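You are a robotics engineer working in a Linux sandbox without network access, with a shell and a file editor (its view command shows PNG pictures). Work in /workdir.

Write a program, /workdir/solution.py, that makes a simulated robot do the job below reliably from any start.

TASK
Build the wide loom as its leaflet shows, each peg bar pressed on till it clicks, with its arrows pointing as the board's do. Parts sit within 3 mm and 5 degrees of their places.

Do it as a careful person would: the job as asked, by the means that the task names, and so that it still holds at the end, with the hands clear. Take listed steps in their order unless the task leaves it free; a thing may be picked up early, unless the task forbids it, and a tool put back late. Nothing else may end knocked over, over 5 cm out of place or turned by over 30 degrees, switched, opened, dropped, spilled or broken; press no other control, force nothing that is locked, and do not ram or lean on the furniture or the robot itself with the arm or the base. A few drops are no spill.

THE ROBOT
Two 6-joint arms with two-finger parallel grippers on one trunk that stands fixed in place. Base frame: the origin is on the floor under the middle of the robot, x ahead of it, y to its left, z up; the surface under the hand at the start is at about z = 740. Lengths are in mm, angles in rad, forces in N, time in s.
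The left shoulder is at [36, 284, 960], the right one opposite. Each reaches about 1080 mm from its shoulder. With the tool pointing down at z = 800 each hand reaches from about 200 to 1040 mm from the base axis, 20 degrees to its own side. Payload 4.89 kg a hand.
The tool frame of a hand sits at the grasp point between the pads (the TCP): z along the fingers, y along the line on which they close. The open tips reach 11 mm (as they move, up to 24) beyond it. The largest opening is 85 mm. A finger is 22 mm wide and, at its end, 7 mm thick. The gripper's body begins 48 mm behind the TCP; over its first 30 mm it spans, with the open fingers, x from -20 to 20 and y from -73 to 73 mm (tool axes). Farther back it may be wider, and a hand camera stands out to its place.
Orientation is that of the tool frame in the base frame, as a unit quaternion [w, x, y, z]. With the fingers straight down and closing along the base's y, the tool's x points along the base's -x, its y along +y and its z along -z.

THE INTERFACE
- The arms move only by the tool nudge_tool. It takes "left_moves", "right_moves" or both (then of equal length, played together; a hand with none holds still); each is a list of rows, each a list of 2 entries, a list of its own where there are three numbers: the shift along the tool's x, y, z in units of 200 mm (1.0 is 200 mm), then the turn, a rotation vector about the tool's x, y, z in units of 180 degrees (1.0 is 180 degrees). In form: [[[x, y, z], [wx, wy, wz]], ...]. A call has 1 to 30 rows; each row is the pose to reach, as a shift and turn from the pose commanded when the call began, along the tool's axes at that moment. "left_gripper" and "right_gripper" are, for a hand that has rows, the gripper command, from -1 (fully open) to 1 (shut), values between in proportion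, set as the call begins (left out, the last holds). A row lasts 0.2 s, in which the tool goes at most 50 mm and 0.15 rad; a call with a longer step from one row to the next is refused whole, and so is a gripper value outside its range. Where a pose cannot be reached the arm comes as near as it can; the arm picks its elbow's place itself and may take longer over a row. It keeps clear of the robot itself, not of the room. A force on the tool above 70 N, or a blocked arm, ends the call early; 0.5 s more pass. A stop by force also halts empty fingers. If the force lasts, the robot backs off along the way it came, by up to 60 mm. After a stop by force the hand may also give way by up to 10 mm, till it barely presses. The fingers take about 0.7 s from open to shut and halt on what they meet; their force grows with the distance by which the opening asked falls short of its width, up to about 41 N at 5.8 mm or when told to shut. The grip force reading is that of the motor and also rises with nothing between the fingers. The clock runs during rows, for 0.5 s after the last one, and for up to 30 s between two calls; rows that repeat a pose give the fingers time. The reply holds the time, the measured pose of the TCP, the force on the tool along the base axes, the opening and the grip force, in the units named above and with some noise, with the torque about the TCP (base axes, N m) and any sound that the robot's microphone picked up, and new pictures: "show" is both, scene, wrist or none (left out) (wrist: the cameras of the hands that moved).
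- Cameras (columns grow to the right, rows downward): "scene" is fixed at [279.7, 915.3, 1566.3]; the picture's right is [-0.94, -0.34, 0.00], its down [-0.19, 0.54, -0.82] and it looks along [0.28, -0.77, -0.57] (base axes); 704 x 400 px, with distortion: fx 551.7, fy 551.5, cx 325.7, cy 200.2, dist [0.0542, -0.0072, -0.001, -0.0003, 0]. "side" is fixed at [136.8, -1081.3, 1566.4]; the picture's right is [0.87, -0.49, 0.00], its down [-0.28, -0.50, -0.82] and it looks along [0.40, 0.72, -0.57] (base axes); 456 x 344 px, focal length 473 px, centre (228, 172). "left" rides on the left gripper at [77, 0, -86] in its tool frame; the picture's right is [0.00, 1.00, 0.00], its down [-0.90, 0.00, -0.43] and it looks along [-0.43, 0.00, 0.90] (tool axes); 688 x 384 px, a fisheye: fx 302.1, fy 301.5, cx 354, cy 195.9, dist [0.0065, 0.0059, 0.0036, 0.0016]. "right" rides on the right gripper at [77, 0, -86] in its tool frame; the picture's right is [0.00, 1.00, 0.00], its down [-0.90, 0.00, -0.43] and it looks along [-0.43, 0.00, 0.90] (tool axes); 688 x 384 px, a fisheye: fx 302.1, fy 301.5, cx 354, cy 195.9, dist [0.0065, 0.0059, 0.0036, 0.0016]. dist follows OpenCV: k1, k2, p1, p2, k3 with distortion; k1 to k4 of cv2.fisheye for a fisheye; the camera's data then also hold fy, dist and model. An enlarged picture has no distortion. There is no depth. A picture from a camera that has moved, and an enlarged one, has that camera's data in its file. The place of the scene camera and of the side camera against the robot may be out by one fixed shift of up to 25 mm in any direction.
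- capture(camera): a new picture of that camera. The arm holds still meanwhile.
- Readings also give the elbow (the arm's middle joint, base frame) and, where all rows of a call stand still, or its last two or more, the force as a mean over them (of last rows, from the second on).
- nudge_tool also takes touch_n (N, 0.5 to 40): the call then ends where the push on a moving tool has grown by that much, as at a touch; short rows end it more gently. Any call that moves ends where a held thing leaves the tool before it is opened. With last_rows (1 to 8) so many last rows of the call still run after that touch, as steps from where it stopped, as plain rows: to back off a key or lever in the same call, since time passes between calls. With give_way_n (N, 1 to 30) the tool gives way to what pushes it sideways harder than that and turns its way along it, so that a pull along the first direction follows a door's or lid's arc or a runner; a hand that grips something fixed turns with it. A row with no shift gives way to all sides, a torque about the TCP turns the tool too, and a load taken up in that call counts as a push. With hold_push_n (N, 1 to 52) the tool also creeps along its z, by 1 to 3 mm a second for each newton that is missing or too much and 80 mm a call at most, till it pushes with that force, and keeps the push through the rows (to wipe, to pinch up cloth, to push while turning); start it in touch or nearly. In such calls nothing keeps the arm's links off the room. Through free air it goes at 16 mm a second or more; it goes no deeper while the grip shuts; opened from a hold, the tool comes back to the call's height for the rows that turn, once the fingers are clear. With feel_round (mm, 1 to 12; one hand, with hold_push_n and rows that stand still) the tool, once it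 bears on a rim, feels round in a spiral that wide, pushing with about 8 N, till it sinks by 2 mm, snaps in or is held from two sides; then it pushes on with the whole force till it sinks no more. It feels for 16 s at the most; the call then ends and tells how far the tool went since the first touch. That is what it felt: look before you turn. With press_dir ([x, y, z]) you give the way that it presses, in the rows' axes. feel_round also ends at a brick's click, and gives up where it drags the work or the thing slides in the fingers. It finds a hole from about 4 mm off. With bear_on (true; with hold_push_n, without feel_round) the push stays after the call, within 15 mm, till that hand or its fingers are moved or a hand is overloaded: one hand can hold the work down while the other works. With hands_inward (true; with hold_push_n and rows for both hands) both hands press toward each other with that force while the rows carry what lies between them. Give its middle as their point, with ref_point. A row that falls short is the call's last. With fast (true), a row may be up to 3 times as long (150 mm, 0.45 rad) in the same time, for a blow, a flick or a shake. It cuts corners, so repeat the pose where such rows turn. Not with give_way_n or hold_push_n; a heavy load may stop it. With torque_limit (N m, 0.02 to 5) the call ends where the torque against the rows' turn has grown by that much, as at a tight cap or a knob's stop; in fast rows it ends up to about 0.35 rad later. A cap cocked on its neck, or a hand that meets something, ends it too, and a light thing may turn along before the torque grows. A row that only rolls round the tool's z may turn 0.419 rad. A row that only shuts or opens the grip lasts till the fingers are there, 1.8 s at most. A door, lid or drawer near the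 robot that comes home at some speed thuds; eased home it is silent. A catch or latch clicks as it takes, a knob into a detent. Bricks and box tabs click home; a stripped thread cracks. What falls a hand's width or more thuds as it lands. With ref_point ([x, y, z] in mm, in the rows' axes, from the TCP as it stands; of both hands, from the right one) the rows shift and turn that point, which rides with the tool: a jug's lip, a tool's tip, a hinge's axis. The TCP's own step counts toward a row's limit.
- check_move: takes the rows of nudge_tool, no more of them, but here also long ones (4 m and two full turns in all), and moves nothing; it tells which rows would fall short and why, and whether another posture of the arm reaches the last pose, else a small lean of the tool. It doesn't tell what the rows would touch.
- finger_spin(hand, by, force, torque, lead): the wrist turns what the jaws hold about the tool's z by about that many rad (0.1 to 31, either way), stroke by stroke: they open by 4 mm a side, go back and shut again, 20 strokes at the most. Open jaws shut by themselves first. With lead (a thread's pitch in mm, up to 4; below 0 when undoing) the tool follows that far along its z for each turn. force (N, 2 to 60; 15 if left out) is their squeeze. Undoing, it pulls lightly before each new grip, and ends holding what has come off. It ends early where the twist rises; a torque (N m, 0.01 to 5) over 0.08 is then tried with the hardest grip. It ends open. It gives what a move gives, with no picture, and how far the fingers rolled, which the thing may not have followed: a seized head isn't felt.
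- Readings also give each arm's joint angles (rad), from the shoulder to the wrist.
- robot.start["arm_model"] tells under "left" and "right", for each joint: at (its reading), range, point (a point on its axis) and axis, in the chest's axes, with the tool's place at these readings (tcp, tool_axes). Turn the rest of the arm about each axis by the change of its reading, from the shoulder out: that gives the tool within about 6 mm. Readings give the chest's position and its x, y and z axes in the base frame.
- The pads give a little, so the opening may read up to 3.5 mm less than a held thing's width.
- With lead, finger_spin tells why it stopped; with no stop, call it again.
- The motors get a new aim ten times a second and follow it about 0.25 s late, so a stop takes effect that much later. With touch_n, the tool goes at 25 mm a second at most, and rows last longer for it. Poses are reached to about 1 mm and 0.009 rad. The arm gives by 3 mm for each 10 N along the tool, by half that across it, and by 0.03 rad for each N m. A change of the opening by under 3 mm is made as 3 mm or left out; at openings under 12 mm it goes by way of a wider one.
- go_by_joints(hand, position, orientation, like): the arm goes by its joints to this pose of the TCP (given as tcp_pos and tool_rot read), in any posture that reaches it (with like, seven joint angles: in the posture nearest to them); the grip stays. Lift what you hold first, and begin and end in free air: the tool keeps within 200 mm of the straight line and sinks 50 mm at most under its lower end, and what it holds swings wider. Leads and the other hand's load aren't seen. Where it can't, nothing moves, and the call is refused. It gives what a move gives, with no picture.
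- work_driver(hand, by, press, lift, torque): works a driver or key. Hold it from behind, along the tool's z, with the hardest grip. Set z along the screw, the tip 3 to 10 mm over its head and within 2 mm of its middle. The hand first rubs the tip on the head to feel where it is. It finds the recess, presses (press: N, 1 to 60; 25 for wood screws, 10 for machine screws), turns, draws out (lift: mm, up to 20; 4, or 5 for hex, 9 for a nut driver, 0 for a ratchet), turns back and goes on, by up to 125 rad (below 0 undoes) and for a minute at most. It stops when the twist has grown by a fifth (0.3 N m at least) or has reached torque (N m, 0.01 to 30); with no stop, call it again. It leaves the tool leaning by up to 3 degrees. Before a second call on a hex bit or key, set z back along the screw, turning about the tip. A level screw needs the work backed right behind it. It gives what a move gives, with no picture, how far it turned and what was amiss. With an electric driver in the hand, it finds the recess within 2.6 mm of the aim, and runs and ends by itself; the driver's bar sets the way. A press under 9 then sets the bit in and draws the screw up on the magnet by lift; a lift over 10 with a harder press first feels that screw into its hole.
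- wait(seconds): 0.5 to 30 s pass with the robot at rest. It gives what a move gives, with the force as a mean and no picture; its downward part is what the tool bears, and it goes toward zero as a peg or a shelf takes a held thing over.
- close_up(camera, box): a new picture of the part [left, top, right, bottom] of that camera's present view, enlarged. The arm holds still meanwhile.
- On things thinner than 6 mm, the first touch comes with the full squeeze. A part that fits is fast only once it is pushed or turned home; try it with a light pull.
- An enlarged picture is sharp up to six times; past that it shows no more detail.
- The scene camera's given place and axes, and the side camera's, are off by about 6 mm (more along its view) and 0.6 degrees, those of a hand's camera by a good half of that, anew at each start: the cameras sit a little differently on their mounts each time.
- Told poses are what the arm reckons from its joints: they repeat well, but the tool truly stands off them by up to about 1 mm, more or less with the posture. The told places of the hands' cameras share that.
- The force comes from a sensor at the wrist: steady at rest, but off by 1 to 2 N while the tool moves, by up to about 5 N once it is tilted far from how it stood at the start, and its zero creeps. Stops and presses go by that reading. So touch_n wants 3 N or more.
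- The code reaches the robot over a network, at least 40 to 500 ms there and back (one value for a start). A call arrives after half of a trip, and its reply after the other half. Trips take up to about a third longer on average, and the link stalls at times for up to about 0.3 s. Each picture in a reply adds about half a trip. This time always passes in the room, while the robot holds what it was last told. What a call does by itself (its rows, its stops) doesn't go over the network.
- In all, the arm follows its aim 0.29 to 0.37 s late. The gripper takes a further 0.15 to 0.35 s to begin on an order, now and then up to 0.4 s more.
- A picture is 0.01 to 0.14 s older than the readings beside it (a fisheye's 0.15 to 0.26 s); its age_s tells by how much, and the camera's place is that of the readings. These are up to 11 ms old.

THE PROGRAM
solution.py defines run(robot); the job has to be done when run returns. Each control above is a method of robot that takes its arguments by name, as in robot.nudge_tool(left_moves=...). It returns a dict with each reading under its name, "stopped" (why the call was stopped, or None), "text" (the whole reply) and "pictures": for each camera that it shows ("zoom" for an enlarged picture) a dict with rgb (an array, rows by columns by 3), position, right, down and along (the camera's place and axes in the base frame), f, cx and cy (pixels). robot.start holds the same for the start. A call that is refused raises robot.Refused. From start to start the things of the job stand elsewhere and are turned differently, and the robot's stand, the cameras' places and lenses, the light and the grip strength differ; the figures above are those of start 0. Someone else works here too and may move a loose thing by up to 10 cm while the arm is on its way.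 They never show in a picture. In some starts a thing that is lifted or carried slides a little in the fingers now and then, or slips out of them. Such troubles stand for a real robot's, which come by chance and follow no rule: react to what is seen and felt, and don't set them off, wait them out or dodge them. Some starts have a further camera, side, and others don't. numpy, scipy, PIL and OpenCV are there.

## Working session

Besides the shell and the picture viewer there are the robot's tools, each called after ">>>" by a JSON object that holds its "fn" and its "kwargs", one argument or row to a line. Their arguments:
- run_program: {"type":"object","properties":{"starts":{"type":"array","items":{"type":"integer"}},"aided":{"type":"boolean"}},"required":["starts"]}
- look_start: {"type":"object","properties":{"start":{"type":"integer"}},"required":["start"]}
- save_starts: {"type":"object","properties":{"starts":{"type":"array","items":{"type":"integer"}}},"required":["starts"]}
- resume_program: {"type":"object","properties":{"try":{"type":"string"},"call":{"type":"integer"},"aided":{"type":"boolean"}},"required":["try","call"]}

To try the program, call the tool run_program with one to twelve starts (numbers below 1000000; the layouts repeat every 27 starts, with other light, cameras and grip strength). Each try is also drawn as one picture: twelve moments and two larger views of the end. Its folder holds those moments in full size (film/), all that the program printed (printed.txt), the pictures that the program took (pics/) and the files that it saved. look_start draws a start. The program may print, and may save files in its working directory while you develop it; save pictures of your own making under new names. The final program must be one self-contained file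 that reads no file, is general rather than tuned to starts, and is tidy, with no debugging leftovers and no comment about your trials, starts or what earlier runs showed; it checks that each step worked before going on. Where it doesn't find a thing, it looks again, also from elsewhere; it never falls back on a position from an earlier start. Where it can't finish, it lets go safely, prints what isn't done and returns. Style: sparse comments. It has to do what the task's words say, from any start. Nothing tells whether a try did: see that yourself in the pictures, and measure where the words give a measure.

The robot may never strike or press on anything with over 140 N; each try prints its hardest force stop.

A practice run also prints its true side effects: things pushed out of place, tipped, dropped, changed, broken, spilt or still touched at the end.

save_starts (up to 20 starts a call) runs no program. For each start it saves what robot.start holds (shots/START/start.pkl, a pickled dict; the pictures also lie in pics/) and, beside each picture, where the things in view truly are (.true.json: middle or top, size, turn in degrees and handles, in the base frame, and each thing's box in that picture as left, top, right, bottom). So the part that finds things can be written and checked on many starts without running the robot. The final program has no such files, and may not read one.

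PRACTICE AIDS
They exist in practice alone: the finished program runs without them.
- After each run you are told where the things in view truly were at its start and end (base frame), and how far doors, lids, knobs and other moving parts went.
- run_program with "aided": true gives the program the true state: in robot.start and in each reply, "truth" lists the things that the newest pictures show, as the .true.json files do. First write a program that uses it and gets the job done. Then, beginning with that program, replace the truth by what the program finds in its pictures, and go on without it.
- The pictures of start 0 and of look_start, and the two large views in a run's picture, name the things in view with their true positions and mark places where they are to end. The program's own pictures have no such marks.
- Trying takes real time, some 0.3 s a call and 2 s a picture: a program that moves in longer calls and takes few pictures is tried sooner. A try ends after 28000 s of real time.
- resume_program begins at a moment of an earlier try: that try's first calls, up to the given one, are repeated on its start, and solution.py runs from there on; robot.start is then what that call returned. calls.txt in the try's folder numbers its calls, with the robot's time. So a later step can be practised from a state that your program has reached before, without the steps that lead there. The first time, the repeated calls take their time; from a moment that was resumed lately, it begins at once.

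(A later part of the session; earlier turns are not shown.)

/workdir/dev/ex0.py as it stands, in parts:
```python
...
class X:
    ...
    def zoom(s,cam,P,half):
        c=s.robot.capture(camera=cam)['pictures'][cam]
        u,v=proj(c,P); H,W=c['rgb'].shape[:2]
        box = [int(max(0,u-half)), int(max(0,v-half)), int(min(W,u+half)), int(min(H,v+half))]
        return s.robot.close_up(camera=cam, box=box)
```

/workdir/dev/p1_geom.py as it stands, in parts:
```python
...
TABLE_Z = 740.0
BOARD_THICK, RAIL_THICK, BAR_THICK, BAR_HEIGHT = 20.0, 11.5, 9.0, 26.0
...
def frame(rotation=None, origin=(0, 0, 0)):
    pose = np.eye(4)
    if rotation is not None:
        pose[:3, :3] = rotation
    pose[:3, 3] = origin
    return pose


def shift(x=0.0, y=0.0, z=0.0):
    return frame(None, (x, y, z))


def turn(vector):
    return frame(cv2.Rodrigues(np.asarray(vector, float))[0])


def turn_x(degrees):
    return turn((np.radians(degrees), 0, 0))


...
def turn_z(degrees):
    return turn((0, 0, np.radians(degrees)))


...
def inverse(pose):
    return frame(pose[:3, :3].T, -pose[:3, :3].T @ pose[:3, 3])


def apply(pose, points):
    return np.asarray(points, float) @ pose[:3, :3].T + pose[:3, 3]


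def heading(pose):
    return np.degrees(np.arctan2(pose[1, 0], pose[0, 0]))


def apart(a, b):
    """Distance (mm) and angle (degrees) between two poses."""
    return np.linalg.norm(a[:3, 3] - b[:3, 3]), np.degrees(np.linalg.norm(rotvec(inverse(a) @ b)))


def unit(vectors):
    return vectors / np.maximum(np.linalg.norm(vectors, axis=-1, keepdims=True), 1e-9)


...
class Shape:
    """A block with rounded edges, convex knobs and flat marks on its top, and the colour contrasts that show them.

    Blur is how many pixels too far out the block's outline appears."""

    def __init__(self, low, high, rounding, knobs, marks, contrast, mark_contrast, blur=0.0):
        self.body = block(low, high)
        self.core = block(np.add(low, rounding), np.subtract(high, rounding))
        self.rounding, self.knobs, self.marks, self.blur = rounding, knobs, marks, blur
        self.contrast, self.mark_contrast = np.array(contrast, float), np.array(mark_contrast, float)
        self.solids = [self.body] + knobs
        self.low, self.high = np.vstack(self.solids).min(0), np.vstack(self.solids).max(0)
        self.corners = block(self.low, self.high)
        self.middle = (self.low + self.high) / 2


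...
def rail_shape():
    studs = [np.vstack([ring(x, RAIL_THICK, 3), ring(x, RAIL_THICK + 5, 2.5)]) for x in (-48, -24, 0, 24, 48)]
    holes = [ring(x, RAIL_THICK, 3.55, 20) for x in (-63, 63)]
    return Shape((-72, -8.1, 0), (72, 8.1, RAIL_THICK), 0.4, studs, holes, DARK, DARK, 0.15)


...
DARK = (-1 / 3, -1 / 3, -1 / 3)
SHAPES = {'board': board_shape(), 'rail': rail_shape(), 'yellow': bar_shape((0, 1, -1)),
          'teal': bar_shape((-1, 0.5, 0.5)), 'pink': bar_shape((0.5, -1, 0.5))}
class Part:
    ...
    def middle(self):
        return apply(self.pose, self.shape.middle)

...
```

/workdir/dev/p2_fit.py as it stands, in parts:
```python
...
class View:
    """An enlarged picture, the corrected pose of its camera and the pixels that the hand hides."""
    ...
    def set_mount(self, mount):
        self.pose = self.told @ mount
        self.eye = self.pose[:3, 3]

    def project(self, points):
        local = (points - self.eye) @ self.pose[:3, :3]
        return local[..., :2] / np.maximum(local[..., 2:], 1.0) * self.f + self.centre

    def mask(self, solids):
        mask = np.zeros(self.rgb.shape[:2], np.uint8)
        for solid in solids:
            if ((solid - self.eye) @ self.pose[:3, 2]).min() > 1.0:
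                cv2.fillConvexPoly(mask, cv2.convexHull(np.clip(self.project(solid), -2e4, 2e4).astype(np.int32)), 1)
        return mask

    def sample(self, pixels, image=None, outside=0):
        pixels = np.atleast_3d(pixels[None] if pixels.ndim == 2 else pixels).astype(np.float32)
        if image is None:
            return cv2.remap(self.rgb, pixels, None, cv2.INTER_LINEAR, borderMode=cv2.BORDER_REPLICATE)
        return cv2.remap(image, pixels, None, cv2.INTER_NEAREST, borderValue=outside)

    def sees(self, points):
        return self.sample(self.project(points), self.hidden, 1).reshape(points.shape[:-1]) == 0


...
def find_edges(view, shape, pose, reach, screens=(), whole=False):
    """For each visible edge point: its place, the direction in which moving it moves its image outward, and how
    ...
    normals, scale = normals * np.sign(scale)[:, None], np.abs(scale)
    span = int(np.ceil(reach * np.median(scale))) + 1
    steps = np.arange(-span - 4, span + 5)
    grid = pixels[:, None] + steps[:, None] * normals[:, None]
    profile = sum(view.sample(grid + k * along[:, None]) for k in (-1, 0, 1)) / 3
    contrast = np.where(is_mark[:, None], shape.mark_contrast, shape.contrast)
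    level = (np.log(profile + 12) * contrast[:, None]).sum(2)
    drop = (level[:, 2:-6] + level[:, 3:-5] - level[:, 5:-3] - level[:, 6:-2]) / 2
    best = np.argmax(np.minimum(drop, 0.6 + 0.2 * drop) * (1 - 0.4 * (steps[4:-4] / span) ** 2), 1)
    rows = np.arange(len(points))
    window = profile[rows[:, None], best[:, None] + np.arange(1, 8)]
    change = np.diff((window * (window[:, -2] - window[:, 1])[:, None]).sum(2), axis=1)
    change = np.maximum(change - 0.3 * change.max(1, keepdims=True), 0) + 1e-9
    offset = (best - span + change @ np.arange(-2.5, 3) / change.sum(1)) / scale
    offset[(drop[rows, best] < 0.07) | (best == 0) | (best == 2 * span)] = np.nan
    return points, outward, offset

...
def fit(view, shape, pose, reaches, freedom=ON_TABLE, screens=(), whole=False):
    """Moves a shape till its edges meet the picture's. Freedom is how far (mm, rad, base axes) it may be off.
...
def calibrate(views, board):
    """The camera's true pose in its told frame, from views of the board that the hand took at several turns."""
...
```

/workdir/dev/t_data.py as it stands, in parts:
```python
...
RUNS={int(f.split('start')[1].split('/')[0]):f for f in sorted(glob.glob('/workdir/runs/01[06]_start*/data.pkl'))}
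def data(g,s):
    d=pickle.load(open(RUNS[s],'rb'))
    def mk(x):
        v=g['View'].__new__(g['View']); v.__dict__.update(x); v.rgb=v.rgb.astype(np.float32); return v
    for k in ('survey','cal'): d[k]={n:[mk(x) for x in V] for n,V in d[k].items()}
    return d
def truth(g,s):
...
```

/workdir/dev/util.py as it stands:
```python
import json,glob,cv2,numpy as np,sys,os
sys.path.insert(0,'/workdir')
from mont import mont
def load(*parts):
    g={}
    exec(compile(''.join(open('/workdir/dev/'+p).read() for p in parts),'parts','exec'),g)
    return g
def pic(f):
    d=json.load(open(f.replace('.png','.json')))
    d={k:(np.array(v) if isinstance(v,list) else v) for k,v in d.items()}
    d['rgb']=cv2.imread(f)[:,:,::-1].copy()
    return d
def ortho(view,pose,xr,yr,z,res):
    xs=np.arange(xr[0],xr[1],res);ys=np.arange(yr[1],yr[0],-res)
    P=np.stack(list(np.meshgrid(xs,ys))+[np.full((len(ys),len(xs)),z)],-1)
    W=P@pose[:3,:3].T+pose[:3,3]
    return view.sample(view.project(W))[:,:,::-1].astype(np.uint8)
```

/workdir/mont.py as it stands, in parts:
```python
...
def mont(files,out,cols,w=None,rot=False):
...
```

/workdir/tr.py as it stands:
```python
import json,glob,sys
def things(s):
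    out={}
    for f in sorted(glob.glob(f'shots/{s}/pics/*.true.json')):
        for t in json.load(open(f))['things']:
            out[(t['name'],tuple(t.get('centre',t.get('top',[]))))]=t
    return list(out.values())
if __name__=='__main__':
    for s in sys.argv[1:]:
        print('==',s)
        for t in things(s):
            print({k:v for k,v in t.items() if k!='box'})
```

View /workdir/pics/a.png

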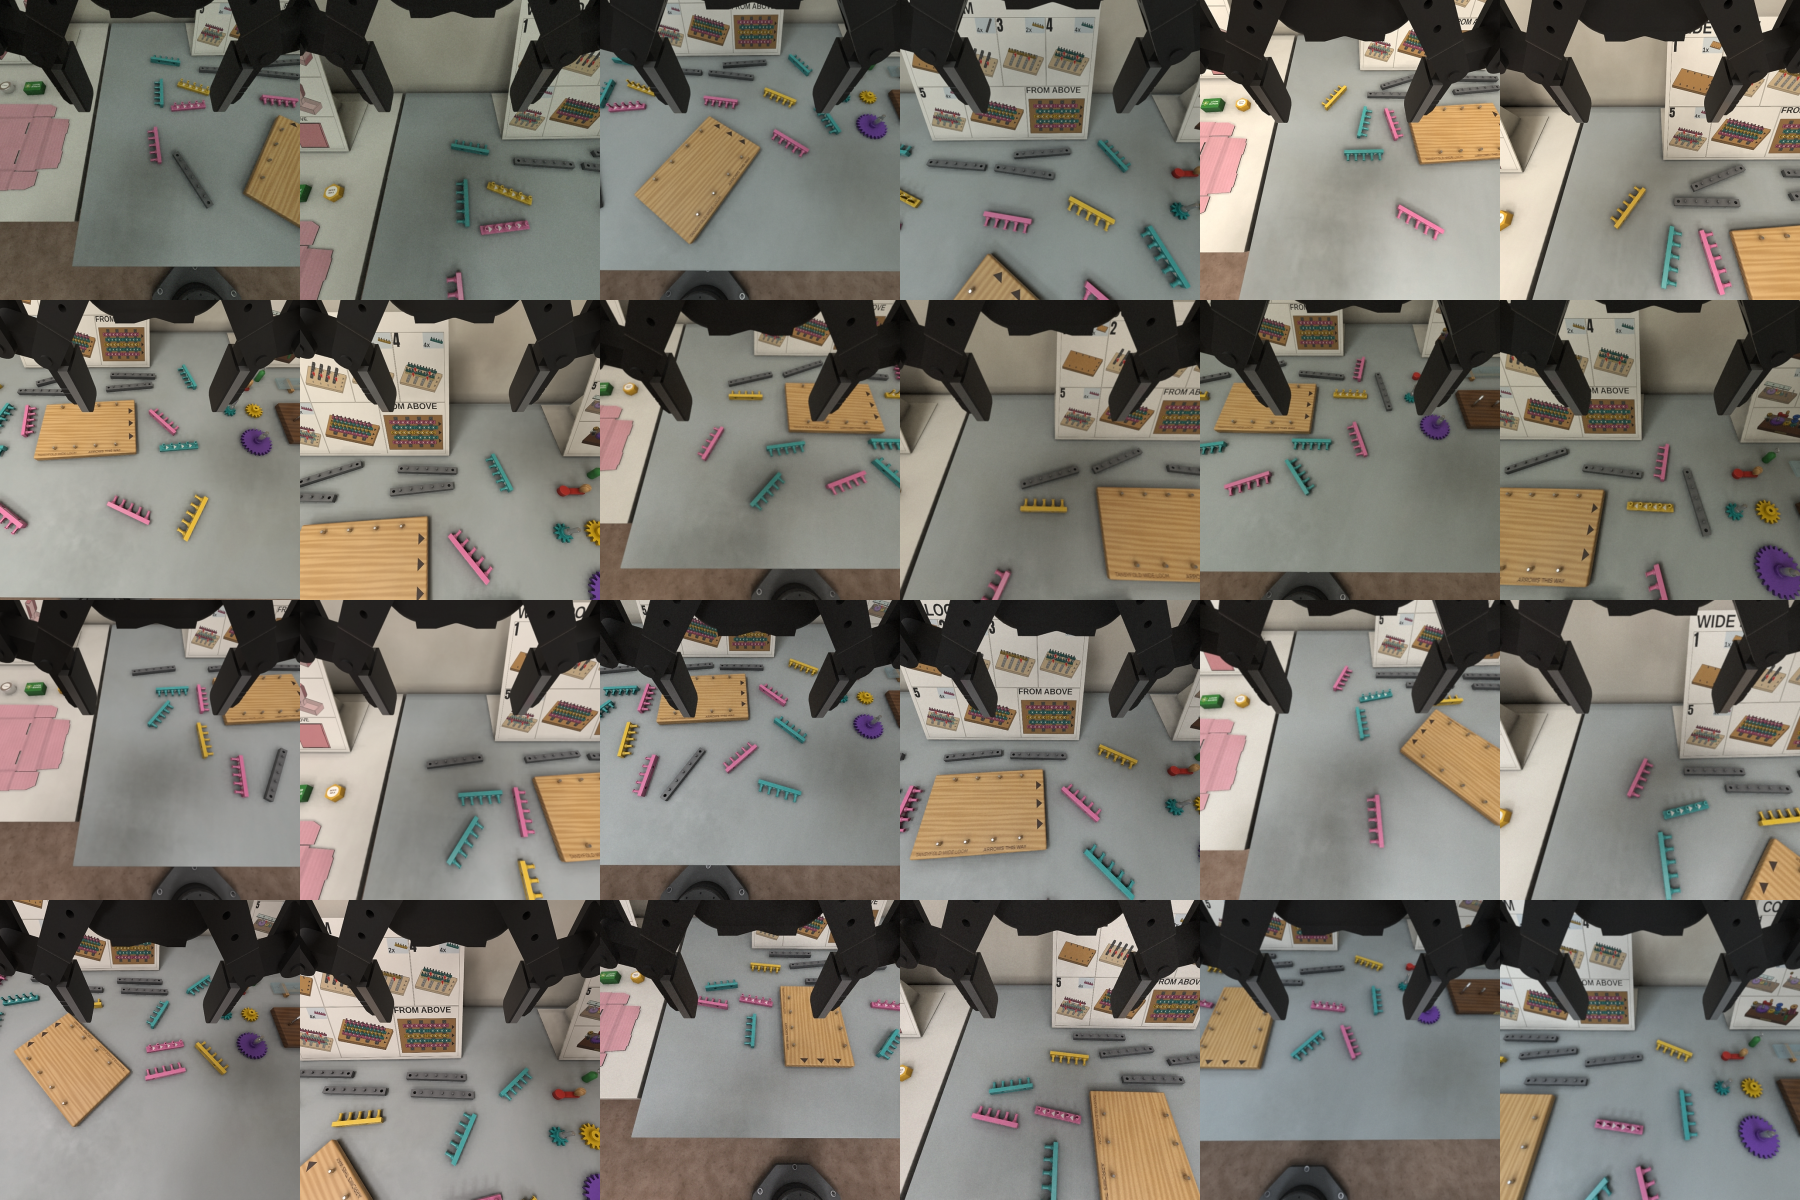

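```bash
cd /workdir/dev; cat > t_col.py <<'EOF'
from t_data import *
g=load('p1_geom.py','p2_fit.py'); globals().update({k:v for k,v in g.items() if not k.startswith('__')})
S={}
for s in RUNS:
    d=data(g,s); T=truth(g,s)
    for n in ('left','right'):
        V=d['survey'][n]+d['cal'][n]
        m,b,q=calibrate(d['cal'][n],d['board'])
        for v in V: v.set_mount(m)
        P=np.stack(np.meshgrid(np.arange(420,860,8.),np.arange(-300,300,8.),[740.]),-1).reshape(-1,3)
        v=V[0]; c=v.sample(v.project(P))[0][v.sees(P)]
        white=np.median(c/c.mean(1,keepdims=True),0); lev=np.median(c.mean(1))
        if n=='left': print(s,white.round(2),lev.round(),end=' ')
        for v in V:
            ok=v.sees(P)
            if ok.sum()<100: continue
            c=v.sample(v.project(P))[0][ok]/white
            S.setdefault('table',[]).append(np.c_[c[::10],np.full(len(c[::10]),lev)])
            for k,p in T:
                sh=SHAPES[k]
                Q=np.array([[x,y,sh.body[:,2].max()] for x in np.linspace(-.9,.9,19)*sh.high[0] for y in (np.linspace(-.8,.8,5)*sh.high[1] if k=='board' else (-5,5))]) if p[2,2]>.9 else np.array([[x,7.9,4.5] for x in np.linspace(-45,45,19)])
                W=apply(p,Q); ok=v.sees(W)
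                if ok.sum(): c=v.sample(v.project(W))[0][ok]/white; S.setdefault(k,[]).append(np.c_[c,np.full(len(c),lev)])
print()
for k,c in S.items():
    c=np.vstack(c); L=np.log(c[:,:3]+4)
    a=L[:,0]-L[:,1]; b=(L[:,0]+L[:,1])/2-L[:,2]
    hsv=cv2.cvtColor((c[None,:,:3]/255).astype(np.float32),cv2.COLOR_RGB2HSV)[0]
    h=(hsv[:,0]+60)%360-60
    pc=lambda x:np.percentile(x,[2,10,50,90,98]).round(2)
    print(k,len(c),'hue',pc(h).round(),'sat',pc(hsv[:,1]),'lum',pc(c[:,:3].mean(1)/c[:,3]))
EOF
python t_col.py
```

```text
16 [1.09 0.99 0.93] 146.0 0 [0.98 1.04 0.98] 112.0 11 [1.   1.01 1.  ] 145.0 13 [1.07 1.02 0.91] 143.0 19 [0.99 1.02 0.99] 143.0 22 [1.   1.03 0.97] 141.0 25 [0.92 1.03 1.05] 148.0 3 [1.03 1.02 0.96] 158.0 5 [1.02 1.03 0.96] 127.0 7 [1.01 1.01 0.99] 140.0 9 [1.   1.02 0.99] 146.0 
table 31548 hue [-42.   6.  37. 246. 283.] sat [0.   0.01 0.02 0.5  0.54] lum [0.42 0.68 0.95 1.11 1.19]
board 13070 hue [24. 29. 31. 33. 33.] sat [0.26 0.42 0.47 0.52 0.55] lum [0.48 0.67 0.91 1.07 1.16]
rail 10856 hue [-54. -40.  -5. 235. 294.] sat [0.01 0.02 0.03 0.05 0.07] lum [0.39 0.49 0.61 0.7  0.77]
pink 4516 hue [-28. -26. -25. -22. -18.] sat [0.21 0.37 0.46 0.49 0.52] lum [0.55 0.75 1.03 1.18 1.29]
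teal 3145 hue [176. 178. 180. 182. 184.] sat [0.21 0.4  0.52 0.55 0.58] lum [0.55 0.69 0.84 0.95 1.11]
yellow 2128 hue [38. 41. 43. 44. 45.] sat [0.33 0.59 0.71 0.76 0.88] lum [0.31 0.62 0.91 1.1  1.18]
```

```bash
cd /workdir/dev; cat > t_rail.py <<'EOF'
from t_data import *
g=load('p1_geom.py','p2_fit.py','p3_arm.py'); globals().update({k:v for k,v in g.items() if not k.startswith('__')})
def draw(v,shape,pose,reach=1.5,z=3,screens=(),whole=False,crop=True):
    im=cv2.resize(np.clip(v.rgb[:,:,::-1]*1.5,0,255).astype(np.uint8),None,fx=z,fy=z,interpolation=cv2.INTER_CUBIC)
    P,O,off=find_edges(v,shape,pose,reach,screens,whole)
    for p,o,d in zip(P,O,off):
        a=(v.project(p)+.5)*z; cv2.circle(im,tuple(a.astype(int)),1,(0,255,0) if np.isfinite(d) else (255,0,0),-1)
        if np.isfinite(d): cv2.circle(im,tuple(((v.project(p+o*d)+.5)*z).astype(int)),1,(0,0,255),-1)
    if crop:
        px=(v.project(apply(pose,shape.corners))*z).astype(int); lo=np.maximum(px.min(0)-30,0); hi=px.max(0)+30
        im=im[lo[1]:hi[1],lo[0]:hi[0]]
    return im
if __name__=='__main__':
    ims=[]
    m=frame(None,(2.07,-0.98,6.33))@turn(np.radians([-0.04,-0.12,-0.06]))
    import glob
    fs=sorted(glob.glob('runs/012_start0/pics/*zoom.png'))
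    board=shift(542.41,-113.08,740)@turn_z(-34.53)
    for i,pose,z in ((5,shift(519.98,135.8,740)@turn_z(-151.75),2),(8,board@shift(-75,0,20)@turn_z(90),3),(9,shift(854.09,-166.41,740)@turn_z(81.2),2),(12,board@shift(-25,0,20)@turn_z(90),3)):
        v=View(pic(fs[i]),m)
        p,q,n=fit(v,SHAPES['rail'],pose,(2,1,1)); print(q,n)
        ims.append(draw(v,SHAPES['rail'],p,1.5,z))
    m=frame(None,(-0.56,1.81,0.89))@turn(np.radians([.12,.09,.04]))
    v=View(pic('runs/011_start16/pics/019_zoom.png'),m); p,q,n=fit(v,SHAPES['rail'],shift(886.16,137.1,740)@turn_z(179.33),(2,1,1)); ims.append(draw(v,SHAPES['rail'],p,1.5,2))
    mont(ims,'pics/a.png',5)
EOF
python t_rail.py
```

```text
0.5777777777777777 315
0.49504950495049505 303
0.5333333333333333 315
0.5197368421052632 304
```

View /workdir/pics/a.png

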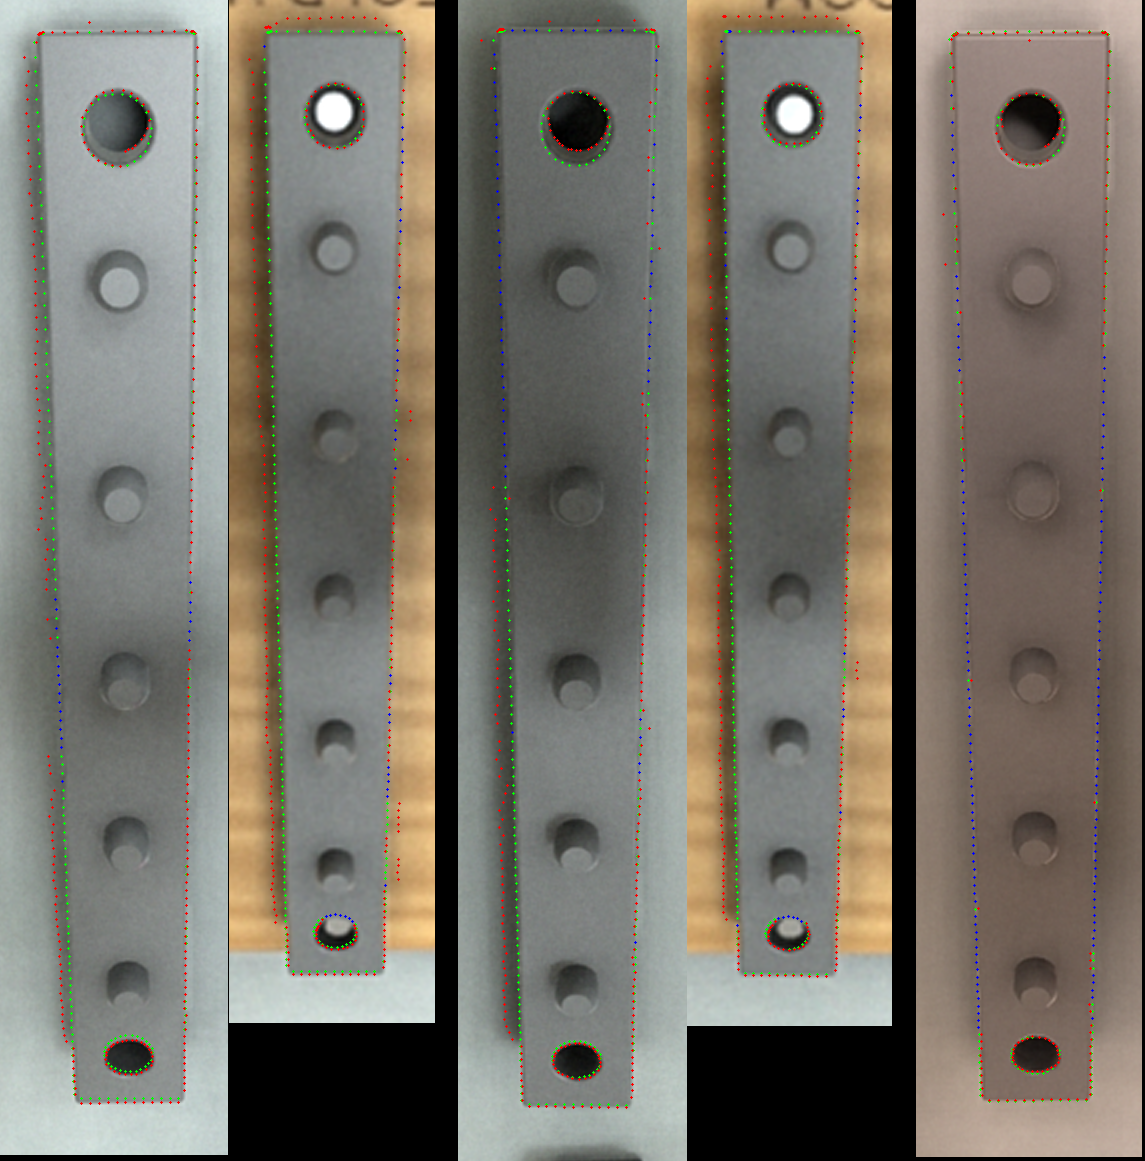

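```bash
cd /workdir/dev; python - <<'EOF'
s=open('p1_geom.py').read()
s=s.replace('''    Blur is how many pixels too far out the block's outline appears."""

    def __init__(self, low, high, rounding, knobs, marks, contrast, mark_contrast, blur=0.0):''','''    Blur is how many pixels too far out the block's outline appears; crisp is the weight of any sharp step in brightness."""

    def __init__(self, low, high, rounding, knobs, marks, contrast, mark_contrast, blur=0.0, crisp=0.0):''')
s=s.replace("self.rounding, self.knobs, self.marks, self.blur = rounding, knobs, marks, blur","self.rounding, self.knobs, self.marks, self.blur, self.crisp = rounding, knobs, marks, blur, crisp")
s=s.replace("studs, holes, DARK, DARK, 0.15)","studs, holes, (-1.1, -0.1, 0.9), DARK, 0.15, 3.0)")
open('p1_geom.py','w').write(s)
s=open('p2_fit.py').read()
s=s.replace('''    best = np.argmax(np.minimum''','''    light = np.log(profile.mean(2) + 12)
    drop += shape.crisp * np.abs(light[:, 3:-5] - light[:, 5:-3] - (light[:, 1:-7] - light[:, 7:-1]) / 3)
    best = np.argmax(np.minimum''')
open('p2_fit.py','w').write(s)
EOF
cat > t_rail2.py <<'EOF'
from t_rail import *
D={}
for s in RUNS:
    d=data(g,s); T=truth(g,s)
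    for n in ('left','right'):
        V=d['survey'][n]+d['cal'][n]
        m,b,q=calibrate(d['cal'][n],d['board'])
        for v in V: v.set_mount(m)
        D[s,n]=(V,T,b)
rng=np.random.default_rng(0)
def ev():
    E=[];Q=[];W=[]
    for (s,n),(V,T,b) in D.items():
        for k,p in T:
            if k!='rail': continue
            F=[]
            for v in V:
                if not v.sees(apply(p,SHAPES[k].corners)).all(): continue
                if unit(v.eye-p[:3,3])[2]<0.7: continue
                p0=p@shift(*rng.normal(0,1.5,2),0)@turn_z(rng.normal(0,1))
                f,q,_=fit(v,SHAPES[k],p0,(4,2,1,1)); e=inverse(p)@f
                F.append([e[0,3],e[1,3],heading(e)]);Q.append(q)
                W.append(fit(v,SHAPES[k],p@shift(rng.choice([-25,25]),rng.choice([-15,15]))@turn_z(rng.normal(0,10)),(4,2,1,1))[1])
            if len(F)>2: E+=list(np.array(F)-np.median(F,0))
    E=np.abs(E);print(len(E),'err50',np.median(E,0).round(2),'err95',np.percentile(E,95,0).round(2),'max',E.max(0).round(1),'q',np.percentile(Q,[2,10,50]).round(2),'wrong',np.percentile(W,[50,95,100]).round(2))
sh=SHAPES['rail']
for c,cr in ((DARK,0),((-1.1,-.1,.9),3),((-1.1,-.1,.9),2),((-1.2,-.2,.8),2),((-1.2,-.2,.8),4),((-1,0,1),3)):
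    sh.contrast=np.array(c);sh.crisp=cr; print(c,cr,end=' '); ev()
EOF
python t_rail2.py;  python t_rail.py
```

```text
(-0.3333333333333333, -0.3333333333333333, -0.3333333333333333) 0 34 err50 [0.14 0.26 0.03] err95 [3.42 2.56 0.43] max [4.  4.1 2.1] q [0.49 0.68 0.92] wrong [0.19 0.34 0.48]
(-1.1, -0.1, 0.9) 3 34 err50 [0.11 0.3  0.02] err95 [3.44 2.5  0.36] max [3.9 3.5 0.4] q [0.69 0.82 0.94] wrong [0.29 0.48 0.57]
(-1.1, -0.1, 0.9) 2 34 err50 [0.13 0.28 0.02] err95 [3.12 2.62 0.4 ] max [3.6 6.2 1.8] q [0.66 0.77 0.93] wrong [0.28 0.42 0.5 ]
(-1.2, -0.2, 0.8) 2 34 err50 [0.12 0.28 0.02] err95 [3.45 2.57 0.36] max [3.7 6.5 0.4] q [0.67 0.75 0.94] wrong [0.28 0.45 0.55]
(-1.2, -0.2, 0.8) 4 34 err50 [0.1  0.31 0.03] err95 [3.1  2.03 0.39] max [4.  3.5 2.3] q [0.69 0.8  0.95] wrong [0.36 0.52 0.61]
(-1, 0, 1) 3 34 err50 [0.1  0.29 0.02] err95 [3.44 2.98 0.37] max [3.6 5.  1.8] q [0.61 0.8  0.93] wrong [0.29 0.47 0.54]
0.8666666666666667 315
0.9735973597359736 303
0.9206349206349206 315
0.9736842105263158 304
```

```bash
cd /workdir/dev; cat > p4_see.py <<'EOF'


# ---------------------------------------------------------------- finding things

COLOURS = {'board': (29, 7, 0.25, 0.62), 'yellow': (44, 8, 0.45, 1), 'teal': (180, 22, 0.22, 1), 'pink': (-25, 16, 0.2, 1)}
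ON_SIDE = shift(z=8) @ turn_x(90) @ shift(z=-4.5)
RESTING = {'rail': [np.eye(4)],
           'bar': [turn_z(yaw) @ rest for rest in (np.eye(4), ON_SIDE) for yaw in (0, 180)]}


class Overhead(View):
    """A view redrawn as if its camera looked straight down, so that a pixel spans STEP mm of the table."""
    STEP = 1.5

    def __init__(self, view):
        self.view, self.eye = view, view.eye
        self.pose = frame(np.diag([1, -1, -1]), view.eye)
        self.f = (view.eye[2] - TABLE_Z) / self.STEP
        half = int(1.5 * self.f)
        self.centre = np.array([half, half])
        pixels = np.dstack(np.meshgrid(np.arange(2 * half), np.arange(2 * half)))
        points = self.unproject(pixels, TABLE_Z)
        seen = view.sees(points) & (np.linalg.norm(pixels - half, axis=2) < half)
        left, top, width, height = cv2.boundingRect(seen.astype(np.uint8))
        crop = np.s_[top:top + height, left:left + width]
        self.centre, self.seen = self.centre - (left, top), seen[crop]
        self.hidden = (~self.seen).astype(np.uint8)
        self.rgb = view.sample(view.project(points[crop]))
        self.hue, self.saturation, light = cv2.split(cv2.cvtColor(cv2.GaussianBlur(self.rgb, (0, 0), 0.6), cv2.COLOR_RGB2HSV))
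        light[~self.seen] = np.median(light[self.seen])
        self.darkness = 1 - light / np.maximum(cv2.morphologyEx(light, cv2.MORPH_CLOSE, disc(36 / self.STEP)), 1)

    def unproject(self, pixels, z):
        flat = self.eye[:2] + (pixels - self.centre) * (1, -1) * (self.eye[2] - z) / self.f
        return np.concatenate([flat, np.full(flat.shape[:-1] + (1,), z)], -1)

    def coloured(self, kind):
        """How much each pixel looks like that kind of part, from 0 to 1."""
        if kind == 'rail':
            return np.clip((self.darkness - 0.1) / 0.12, 0, 1) * (self.saturation < 0.17)
        hue, spread, low, high = COLOURS[kind]
        alike = (np.abs((self.hue - hue + 180) % 360 - 180) < spread) & (self.saturation > low) & (self.saturation <= high)
        return alike.astype(np.float32)

    def strips(self, kind, length, width, rim, shrink, least):
        """The middles (pixels) and headings of patches of this colour and size (mm), the best first."""
        image = np.where(self.seen, self.coloured(kind), np.float32(0.35))
        image = cv2.resize(image, None, fx=1 / shrink, fy=1 / shrink, interpolation=cv2.INTER_AREA)
        step = self.STEP * shrink
        half = int(np.hypot(length / 2 + rim[0], width / 2 + rim[1]) / step) + 1
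        x, y = np.meshgrid(np.arange(-half, half + 1) * step, np.arange(half, -half - 1, -1) * step)
        angles = np.arange(0, np.pi, 12 / length)
        scores = []
        for angle in angles:
            u, v = np.abs(x * np.cos(angle) + y * np.sin(angle)), np.abs(y * np.cos(angle) - x * np.sin(angle))
            inner, outer = [np.clip((length / 2 + a - u) / step + 0.5, 0, 1) * np.clip((width / 2 + b - v) / step + 0.5, 0, 1)
                            for a, b in ((0, 0), rim)]
            kernel = inner / inner.sum() - 0.5 * (outer - inner) / (outer - inner).sum()
            scores.append(cv2.filter2D(image, -1, kernel.astype(np.float32), borderType=cv2.BORDER_CONSTANT))
        best, index = np.max(scores, 0), np.argmax(scores, 0)
        rows, columns = np.nonzero((best == cv2.dilate(best, disc(30 / step))) & (best > least))
        order = np.argsort(-best[rows, columns])
        return [((np.array([c, r]) + 0.5) * shrink - 0.5, np.degrees(angles[index[r, c]])) for r, c in zip(rows[order], columns[order])]

    def match(self, part, likeness, reach=9):
        """Slides a part's silhouette over the picture. Returns its best pose, the pixels gained and their share."""
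        silhouette = self.mask(part.solids).astype(np.float32)
        if part.upright and part.kind != 'rail':
            silhouette -= self.mask([apply(part.pose, mark) for mark in part.shape.marks])
        left, top, width, height = cv2.boundingRect((silhouette > 0).astype(np.uint8))
        if not width:
            return part.pose, 0.0, 0.0
        silhouette = silhouette[top:top + height, left:left + width]
        window = np.pad(likeness, reach)[top:top + height + 2 * reach, left:left + width + 2 * reach]
        _, gain, _, (x, y) = cv2.minMaxLoc(cv2.matchTemplate(window, silhouette, cv2.TM_CCORR))
        scale = (self.eye[2] - part.middle[2]) / self.f
        return shift((x - reach) * scale, (reach - y) * scale) @ part.pose, gain, gain / silhouette.sum()


def disc(diameter):
    size = int(diameter) | 1
    return cv2.getStructuringElement(cv2.MORPH_ELLIPSE, (size, size))


def find_board(views, fitted=()):
    """The board's pose, or None. Fitted are the parts on it, with their poses in its frame."""
    found = []
    for view in views:
        overhead = Overhead(view)
        scale = (view.eye[2] - TABLE_Z) / (view.eye[2] - TABLE_Z - BOARD_THICK)
        for pixel, yaw in overhead.strips('board', 250 * scale, 165 * scale, (20, 20), 3, 0.25)[:2]:
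            for flip in (0, 180):
                pose = shift(*overhead.unproject(pixel, TABLE_Z + BOARD_THICK)[:2], TABLE_Z) @ turn_z(yaw + flip) @ shift(y=2.5)
                pose = fit(view, SHAPES['board'], pose, (20, 10, 5))[0]
                screens = [apply(pose, solid) for part in fitted for solid in part.solids]
                pose, agreement, count = fit(view, SHAPES['board'], pose, (4, 2), screens=screens)
                arrows = marks_seen(view, Part('board', pose))
                if agreement > 0.6 and count > 110 and arrows > 0.2:
                    found.append((agreement * count * min(arrows, 0.5), len(found), pose))
    return max(found)[2] if found else None


def marks_seen(view, part):
    """How strongly a part's marks stand out from the places that they would have if it were turned round."""
    centres = np.array([mark.mean(0) for mark in part.shape.marks])
    points = apply(part.pose, np.array([centres, centres * (-1, -1, 1)]))
    level = np.log(view.sample(view.project(points)) + 12) @ part.shape.mark_contrast
    visible = view.sees(points[0])
    return np.median(level[0][visible]) - np.median(np.log(view.sample(view.project(apply(part.pose, centres - (12, 0, 0))))[0] + 12) @ part.shape.mark_contrast) if visible.any() else 0.0


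def find_parts(overhead, kinds=KINDS, height=TABLE_Z):
    """The parts that rest at this height in a view, each with a mark for how well it was seen."""
    found = []
    for kind in kinds:
        rail = kind == 'rail'
        likeness = ((2 * overhead.coloured(kind) - 1) * overhead.seen).astype(np.float32)
        scale = (overhead.eye[2] - TABLE_Z) / (overhead.eye[2] - height - 10)
        size = (144 * scale, 15, (10, 0)) if rail else (99 * scale, 11, (10, 0))
        for pixel, yaw in overhead.strips(kind, *size, 2, 0.5)[:12]:
            place = shift(*overhead.unproject(pixel, height + 8)[:2], height) @ turn_z(yaw)
            guesses = [overhead.match(Part(kind, place @ rest), likeness) for rest in RESTING['rail' if rail else 'bar']]
            fits = []
            for pose, gain, share in guesses:
                if share > 0.25 and gain > 0.7 * max(guess[1] for guess in guesses):
                    pose, agreement, count = fit(overhead.view, SHAPES[kind], pose, (5, 3, 1.5), whole=not rail)
                    part = Part(kind, pose)
                    visible = overhead.view.sees(apply(pose, np.linspace(part.shape.low, part.shape.high, 12))).mean()
                    fits.append((agreement, visible, overhead.match(part, likeness, 0)[2], part))
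            if fits:
                found.append(max(fits, key=lambda entry: entry[0]))
    return found
EOF
sed -i 's/^PEGS = /KINDS = (\x27rail\x27, *BAR_PLACES)\nPEGS = /' p1_geom.py
cat > t_see.py <<'EOF'
from t_data import *
import time
g=load('p1_geom.py','p2_fit.py','p3_arm.py','p4_see.py'); globals().update({k:v for k,v in g.items() if not k.startswith('__')})
def prep(s):
    d=data(g,s); T=truth(g,s); out=[]
    for n in ('left','right'):
        V=d['survey'][n]+d['cal'][n]
        m,b,q=calibrate(d['cal'][n],d['board'])
        P=np.stack(np.meshgrid(np.arange(420,860,8.),np.arange(-300,300,8.),[740.]),-1).reshape(-1,3)
        for v in V: v.set_mount(m)
        v=V[0]; c=v.sample(v.project(P))[0][v.sees(P)]
        white=np.median(c/c.mean(1,keepdims=True),0)
        for v in V: v.rgb=(v.rgb/white).astype(np.float32)
        out.append(V)
    return out,T,b
if __name__=='__main__':
    R=[]
    for s in RUNS:
        VV,T,b=prep(s)
        t=time.time(); fb=find_board(VV[0][:2]+VV[1][:2]); print(s,'board',None if fb is None else np.round(apart(fb,b),1),round(time.time()-t,1),end=' ')
        hit=set();t=time.time()
        for ai,V in enumerate(VV):
            for vi,v in enumerate(V):
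                for q,vis,sh,p in find_parts(Overhead(v)):
                    i=min(range(len(T)),key=lambda i:np.linalg.norm(Part(*T[i]).middle-p.middle))
                    d,a=apart(T[i][1],p.pose)
                    if p.kind=='rail': a=min(a,180-a)
                    ok=T[i][0]==p.kind and d<7 and a<5
                    if ok and vi<2 and q>.6: hit.add(i)
                    R.append((s,ai,vi,p.kind,ok,round(q,2),round(vis,2),round(sh,2),round(d),round(a),p.middle[:2].round().tolist()))
        print('missed',[(T[i][0],T[i][1][:2,3].round().tolist()) for i in range(len(T)) if i not in hit and T[i][0]!='board'],round((time.time()-t)/14,2))
    pickle.dump(R,open('/tmp/R.pkl','wb'))
    for rail in (True,False):
        G=np.array([r[5:8] for r in R if r[4] and (r[3]=='rail')==rail]);print('good',len(G),np.percentile(G,[1,5,20,50],0).T.round(2).tolist())
        B=sorted([r for r in R if not r[4] and (r[3]=='rail')==rail],key=lambda r:-r[5]);print('bad',len(B))
        for r in B[:14]: print('  ',*[float(x) if isinstance(x,np.floating) else x for x in r])
EOF
python t_see.py
```

```text
16 board [0.4 0. ] 0.8 missed [] 0.47
0 board [1.5 0. ] 0.9 missed [] 0.52
11 board [1.5 0.7] 0.9 missed [('rail', [831.0, -13.0])] 0.59
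13 board [5.9 2.8] 0.8 missed [] 0.42
19 board [3.3 0. ] 0.9 missed [] 0.53
22 board [0.8 0. ] 1.1 missed [] 0.62
25 board [4.1 0.6] 1.0 missed [('rail', [794.0, -38.0])] 0.48
3 board [1.  0.1] 0.9 missed [] 0.59
5 board [0.7 0.1] 0.8 missed [] 0.57
7 board [1.8 0.1] 1.0 missed [] 0.59
9 board [1.6 0. ] 0.8 missed [] 0.64
good 293 [[0.62, 0.77, 0.9, 0.95], [0.24, 0.42, 0.58, 0.83], [0.25, 0.33, 0.48, 0.7]]
bad 196
   22 1 3 rail False 1.0 0.83 0.7599999904632568 7 1 [548.0, -191.0]
   22 1 6 rail False 1.0 0.33 0.38999998569488525 47 0 [919.0, -62.0]
   25 0 6 rail False 1.0 0.17 0.3499999940395355 27 0 [862.0, 27.0]
   25 1 0 rail False 1.0 0.58 0.7799999713897705 9 1 [791.0, 202.0]
   5 1 5 rail False 1.0 0.25 0.30000001192092896 32 0 [850.0, 198.0]
   13 0 0 rail False 0.98 1.0 0.9399999976158142 8 1 [823.0, 117.0]
   22 0 5 rail False 0.98 0.92 0.800000011920929 8 0 [547.0, -189.0]
   5 0 4 rail False 0.98 0.33 0.5 52 0 [859.0, 180.0]
   13 1 0 rail False 0.97 0.42 0.36000001430511475 8 2 [807.0, -34.0]
   13 1 0 rail False 0.96 0.58 0.47999998927116394 9 1 [849.0, -41.0]
   13 1 0 rail False 0.96 0.25 0.30000001192092896 10 2 [818.0, 132.0]
   13 1 1 rail False 0.96 0.5 0.46000000834465027 8 1 [817.0, 123.0]
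   5 1 4 rail False 0.96 0.42 0.49000000953674316 60 0 [860.0, 172.0]
   16 1 4 rail False 0.95 0.58 0.41999998688697815 13 0 [898.0, 137.0]
good 507 [[0.68, 0.75, 0.84, 0.91], [0.33, 0.42, 0.67, 1.0], [0.29, 0.36, 0.56, 0.72]]
bad 115
   3 0 2 teal False 1.0 0.0 0.3700000047683716 176 1 [1027.0, -143.0]
   13 1 2 teal False 0.92 1.0 0.699999988079071 7 1 [832.0, -188.0]
   13 0 2 teal False 0.91 1.0 0.7099999785423279 8 2 [819.0, -195.0]
   13 0 0 yellow False 0.89 0.58 0.4399999976158142 11 1 [707.0, -184.0]
   16 0 2 pink False 0.87 0.75 0.6399999856948853 22 0 [936.0, 249.0]
   16 1 5 pink False 0.85 0.67 0.5600000023841858 20 0 [618.0, 20.0]
   0 1 0 pink False 0.85 1.0 0.7799999713897705 4 180 [730.0, 124.0]
   9 1 2 pink False 0.84 0.83 0.6200000047683716 20 0 [550.0, -288.0]
   9 1 2 pink False 0.82 0.67 0.47999998927116394 40 0 [554.0, -308.0]
   5 1 0 yellow False 0.8 1.0 0.4399999976158142 12 90 [780.0, -227.0]
   13 1 0 teal False 0.79 1.0 0.7099999785423279 8 1 [826.0, -184.0]
   19 1 6 pink False 0.78 0.83 0.6100000143051147 23 0 [707.0, 191.0]
   11 1 2 yellow False 0.73 0.75 0.3199999928474426 20 1 [924.0, -279.0]
   25 0 3 teal False 0.73 0.92 0.5 21 0 [468.0, 185.0]
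```

```bash
cd /workdir/dev; cat > t_see2.py <<'EOF'
from t_see import *
def overlay(v,parts,z=1):
    im=np.clip(v.rgb[:,:,::-1]*1.3,0,255).astype(np.uint8).copy()
    im[v.hidden>0]=im[v.hidden>0]*0.6+(80,0,0)
    for p in parts:
        c,_=cv2.findContours(v.mask(p.solids),cv2.RETR_EXTERNAL,cv2.CHAIN_APPROX_NONE); cv2.drawContours(im,c,-1,(0,255,0),1)
    return im
if __name__=='__main__':
    ims=[]
    for s,ai,vi in ((16,0,2),(16,1,5),(9,1,2),(25,0,3),(25,0,1),(11,0,1)):
        VV,T,b=prep(s); v=VV[ai][vi]
        ims.append(overlay(v,[p for q,vis,sh,p in find_parts(Overhead(v)) if q>.55]))
    mont(ims,'pics/a.png',3,600)
EOF
python t_see2.py
```

```text
(no output)
```

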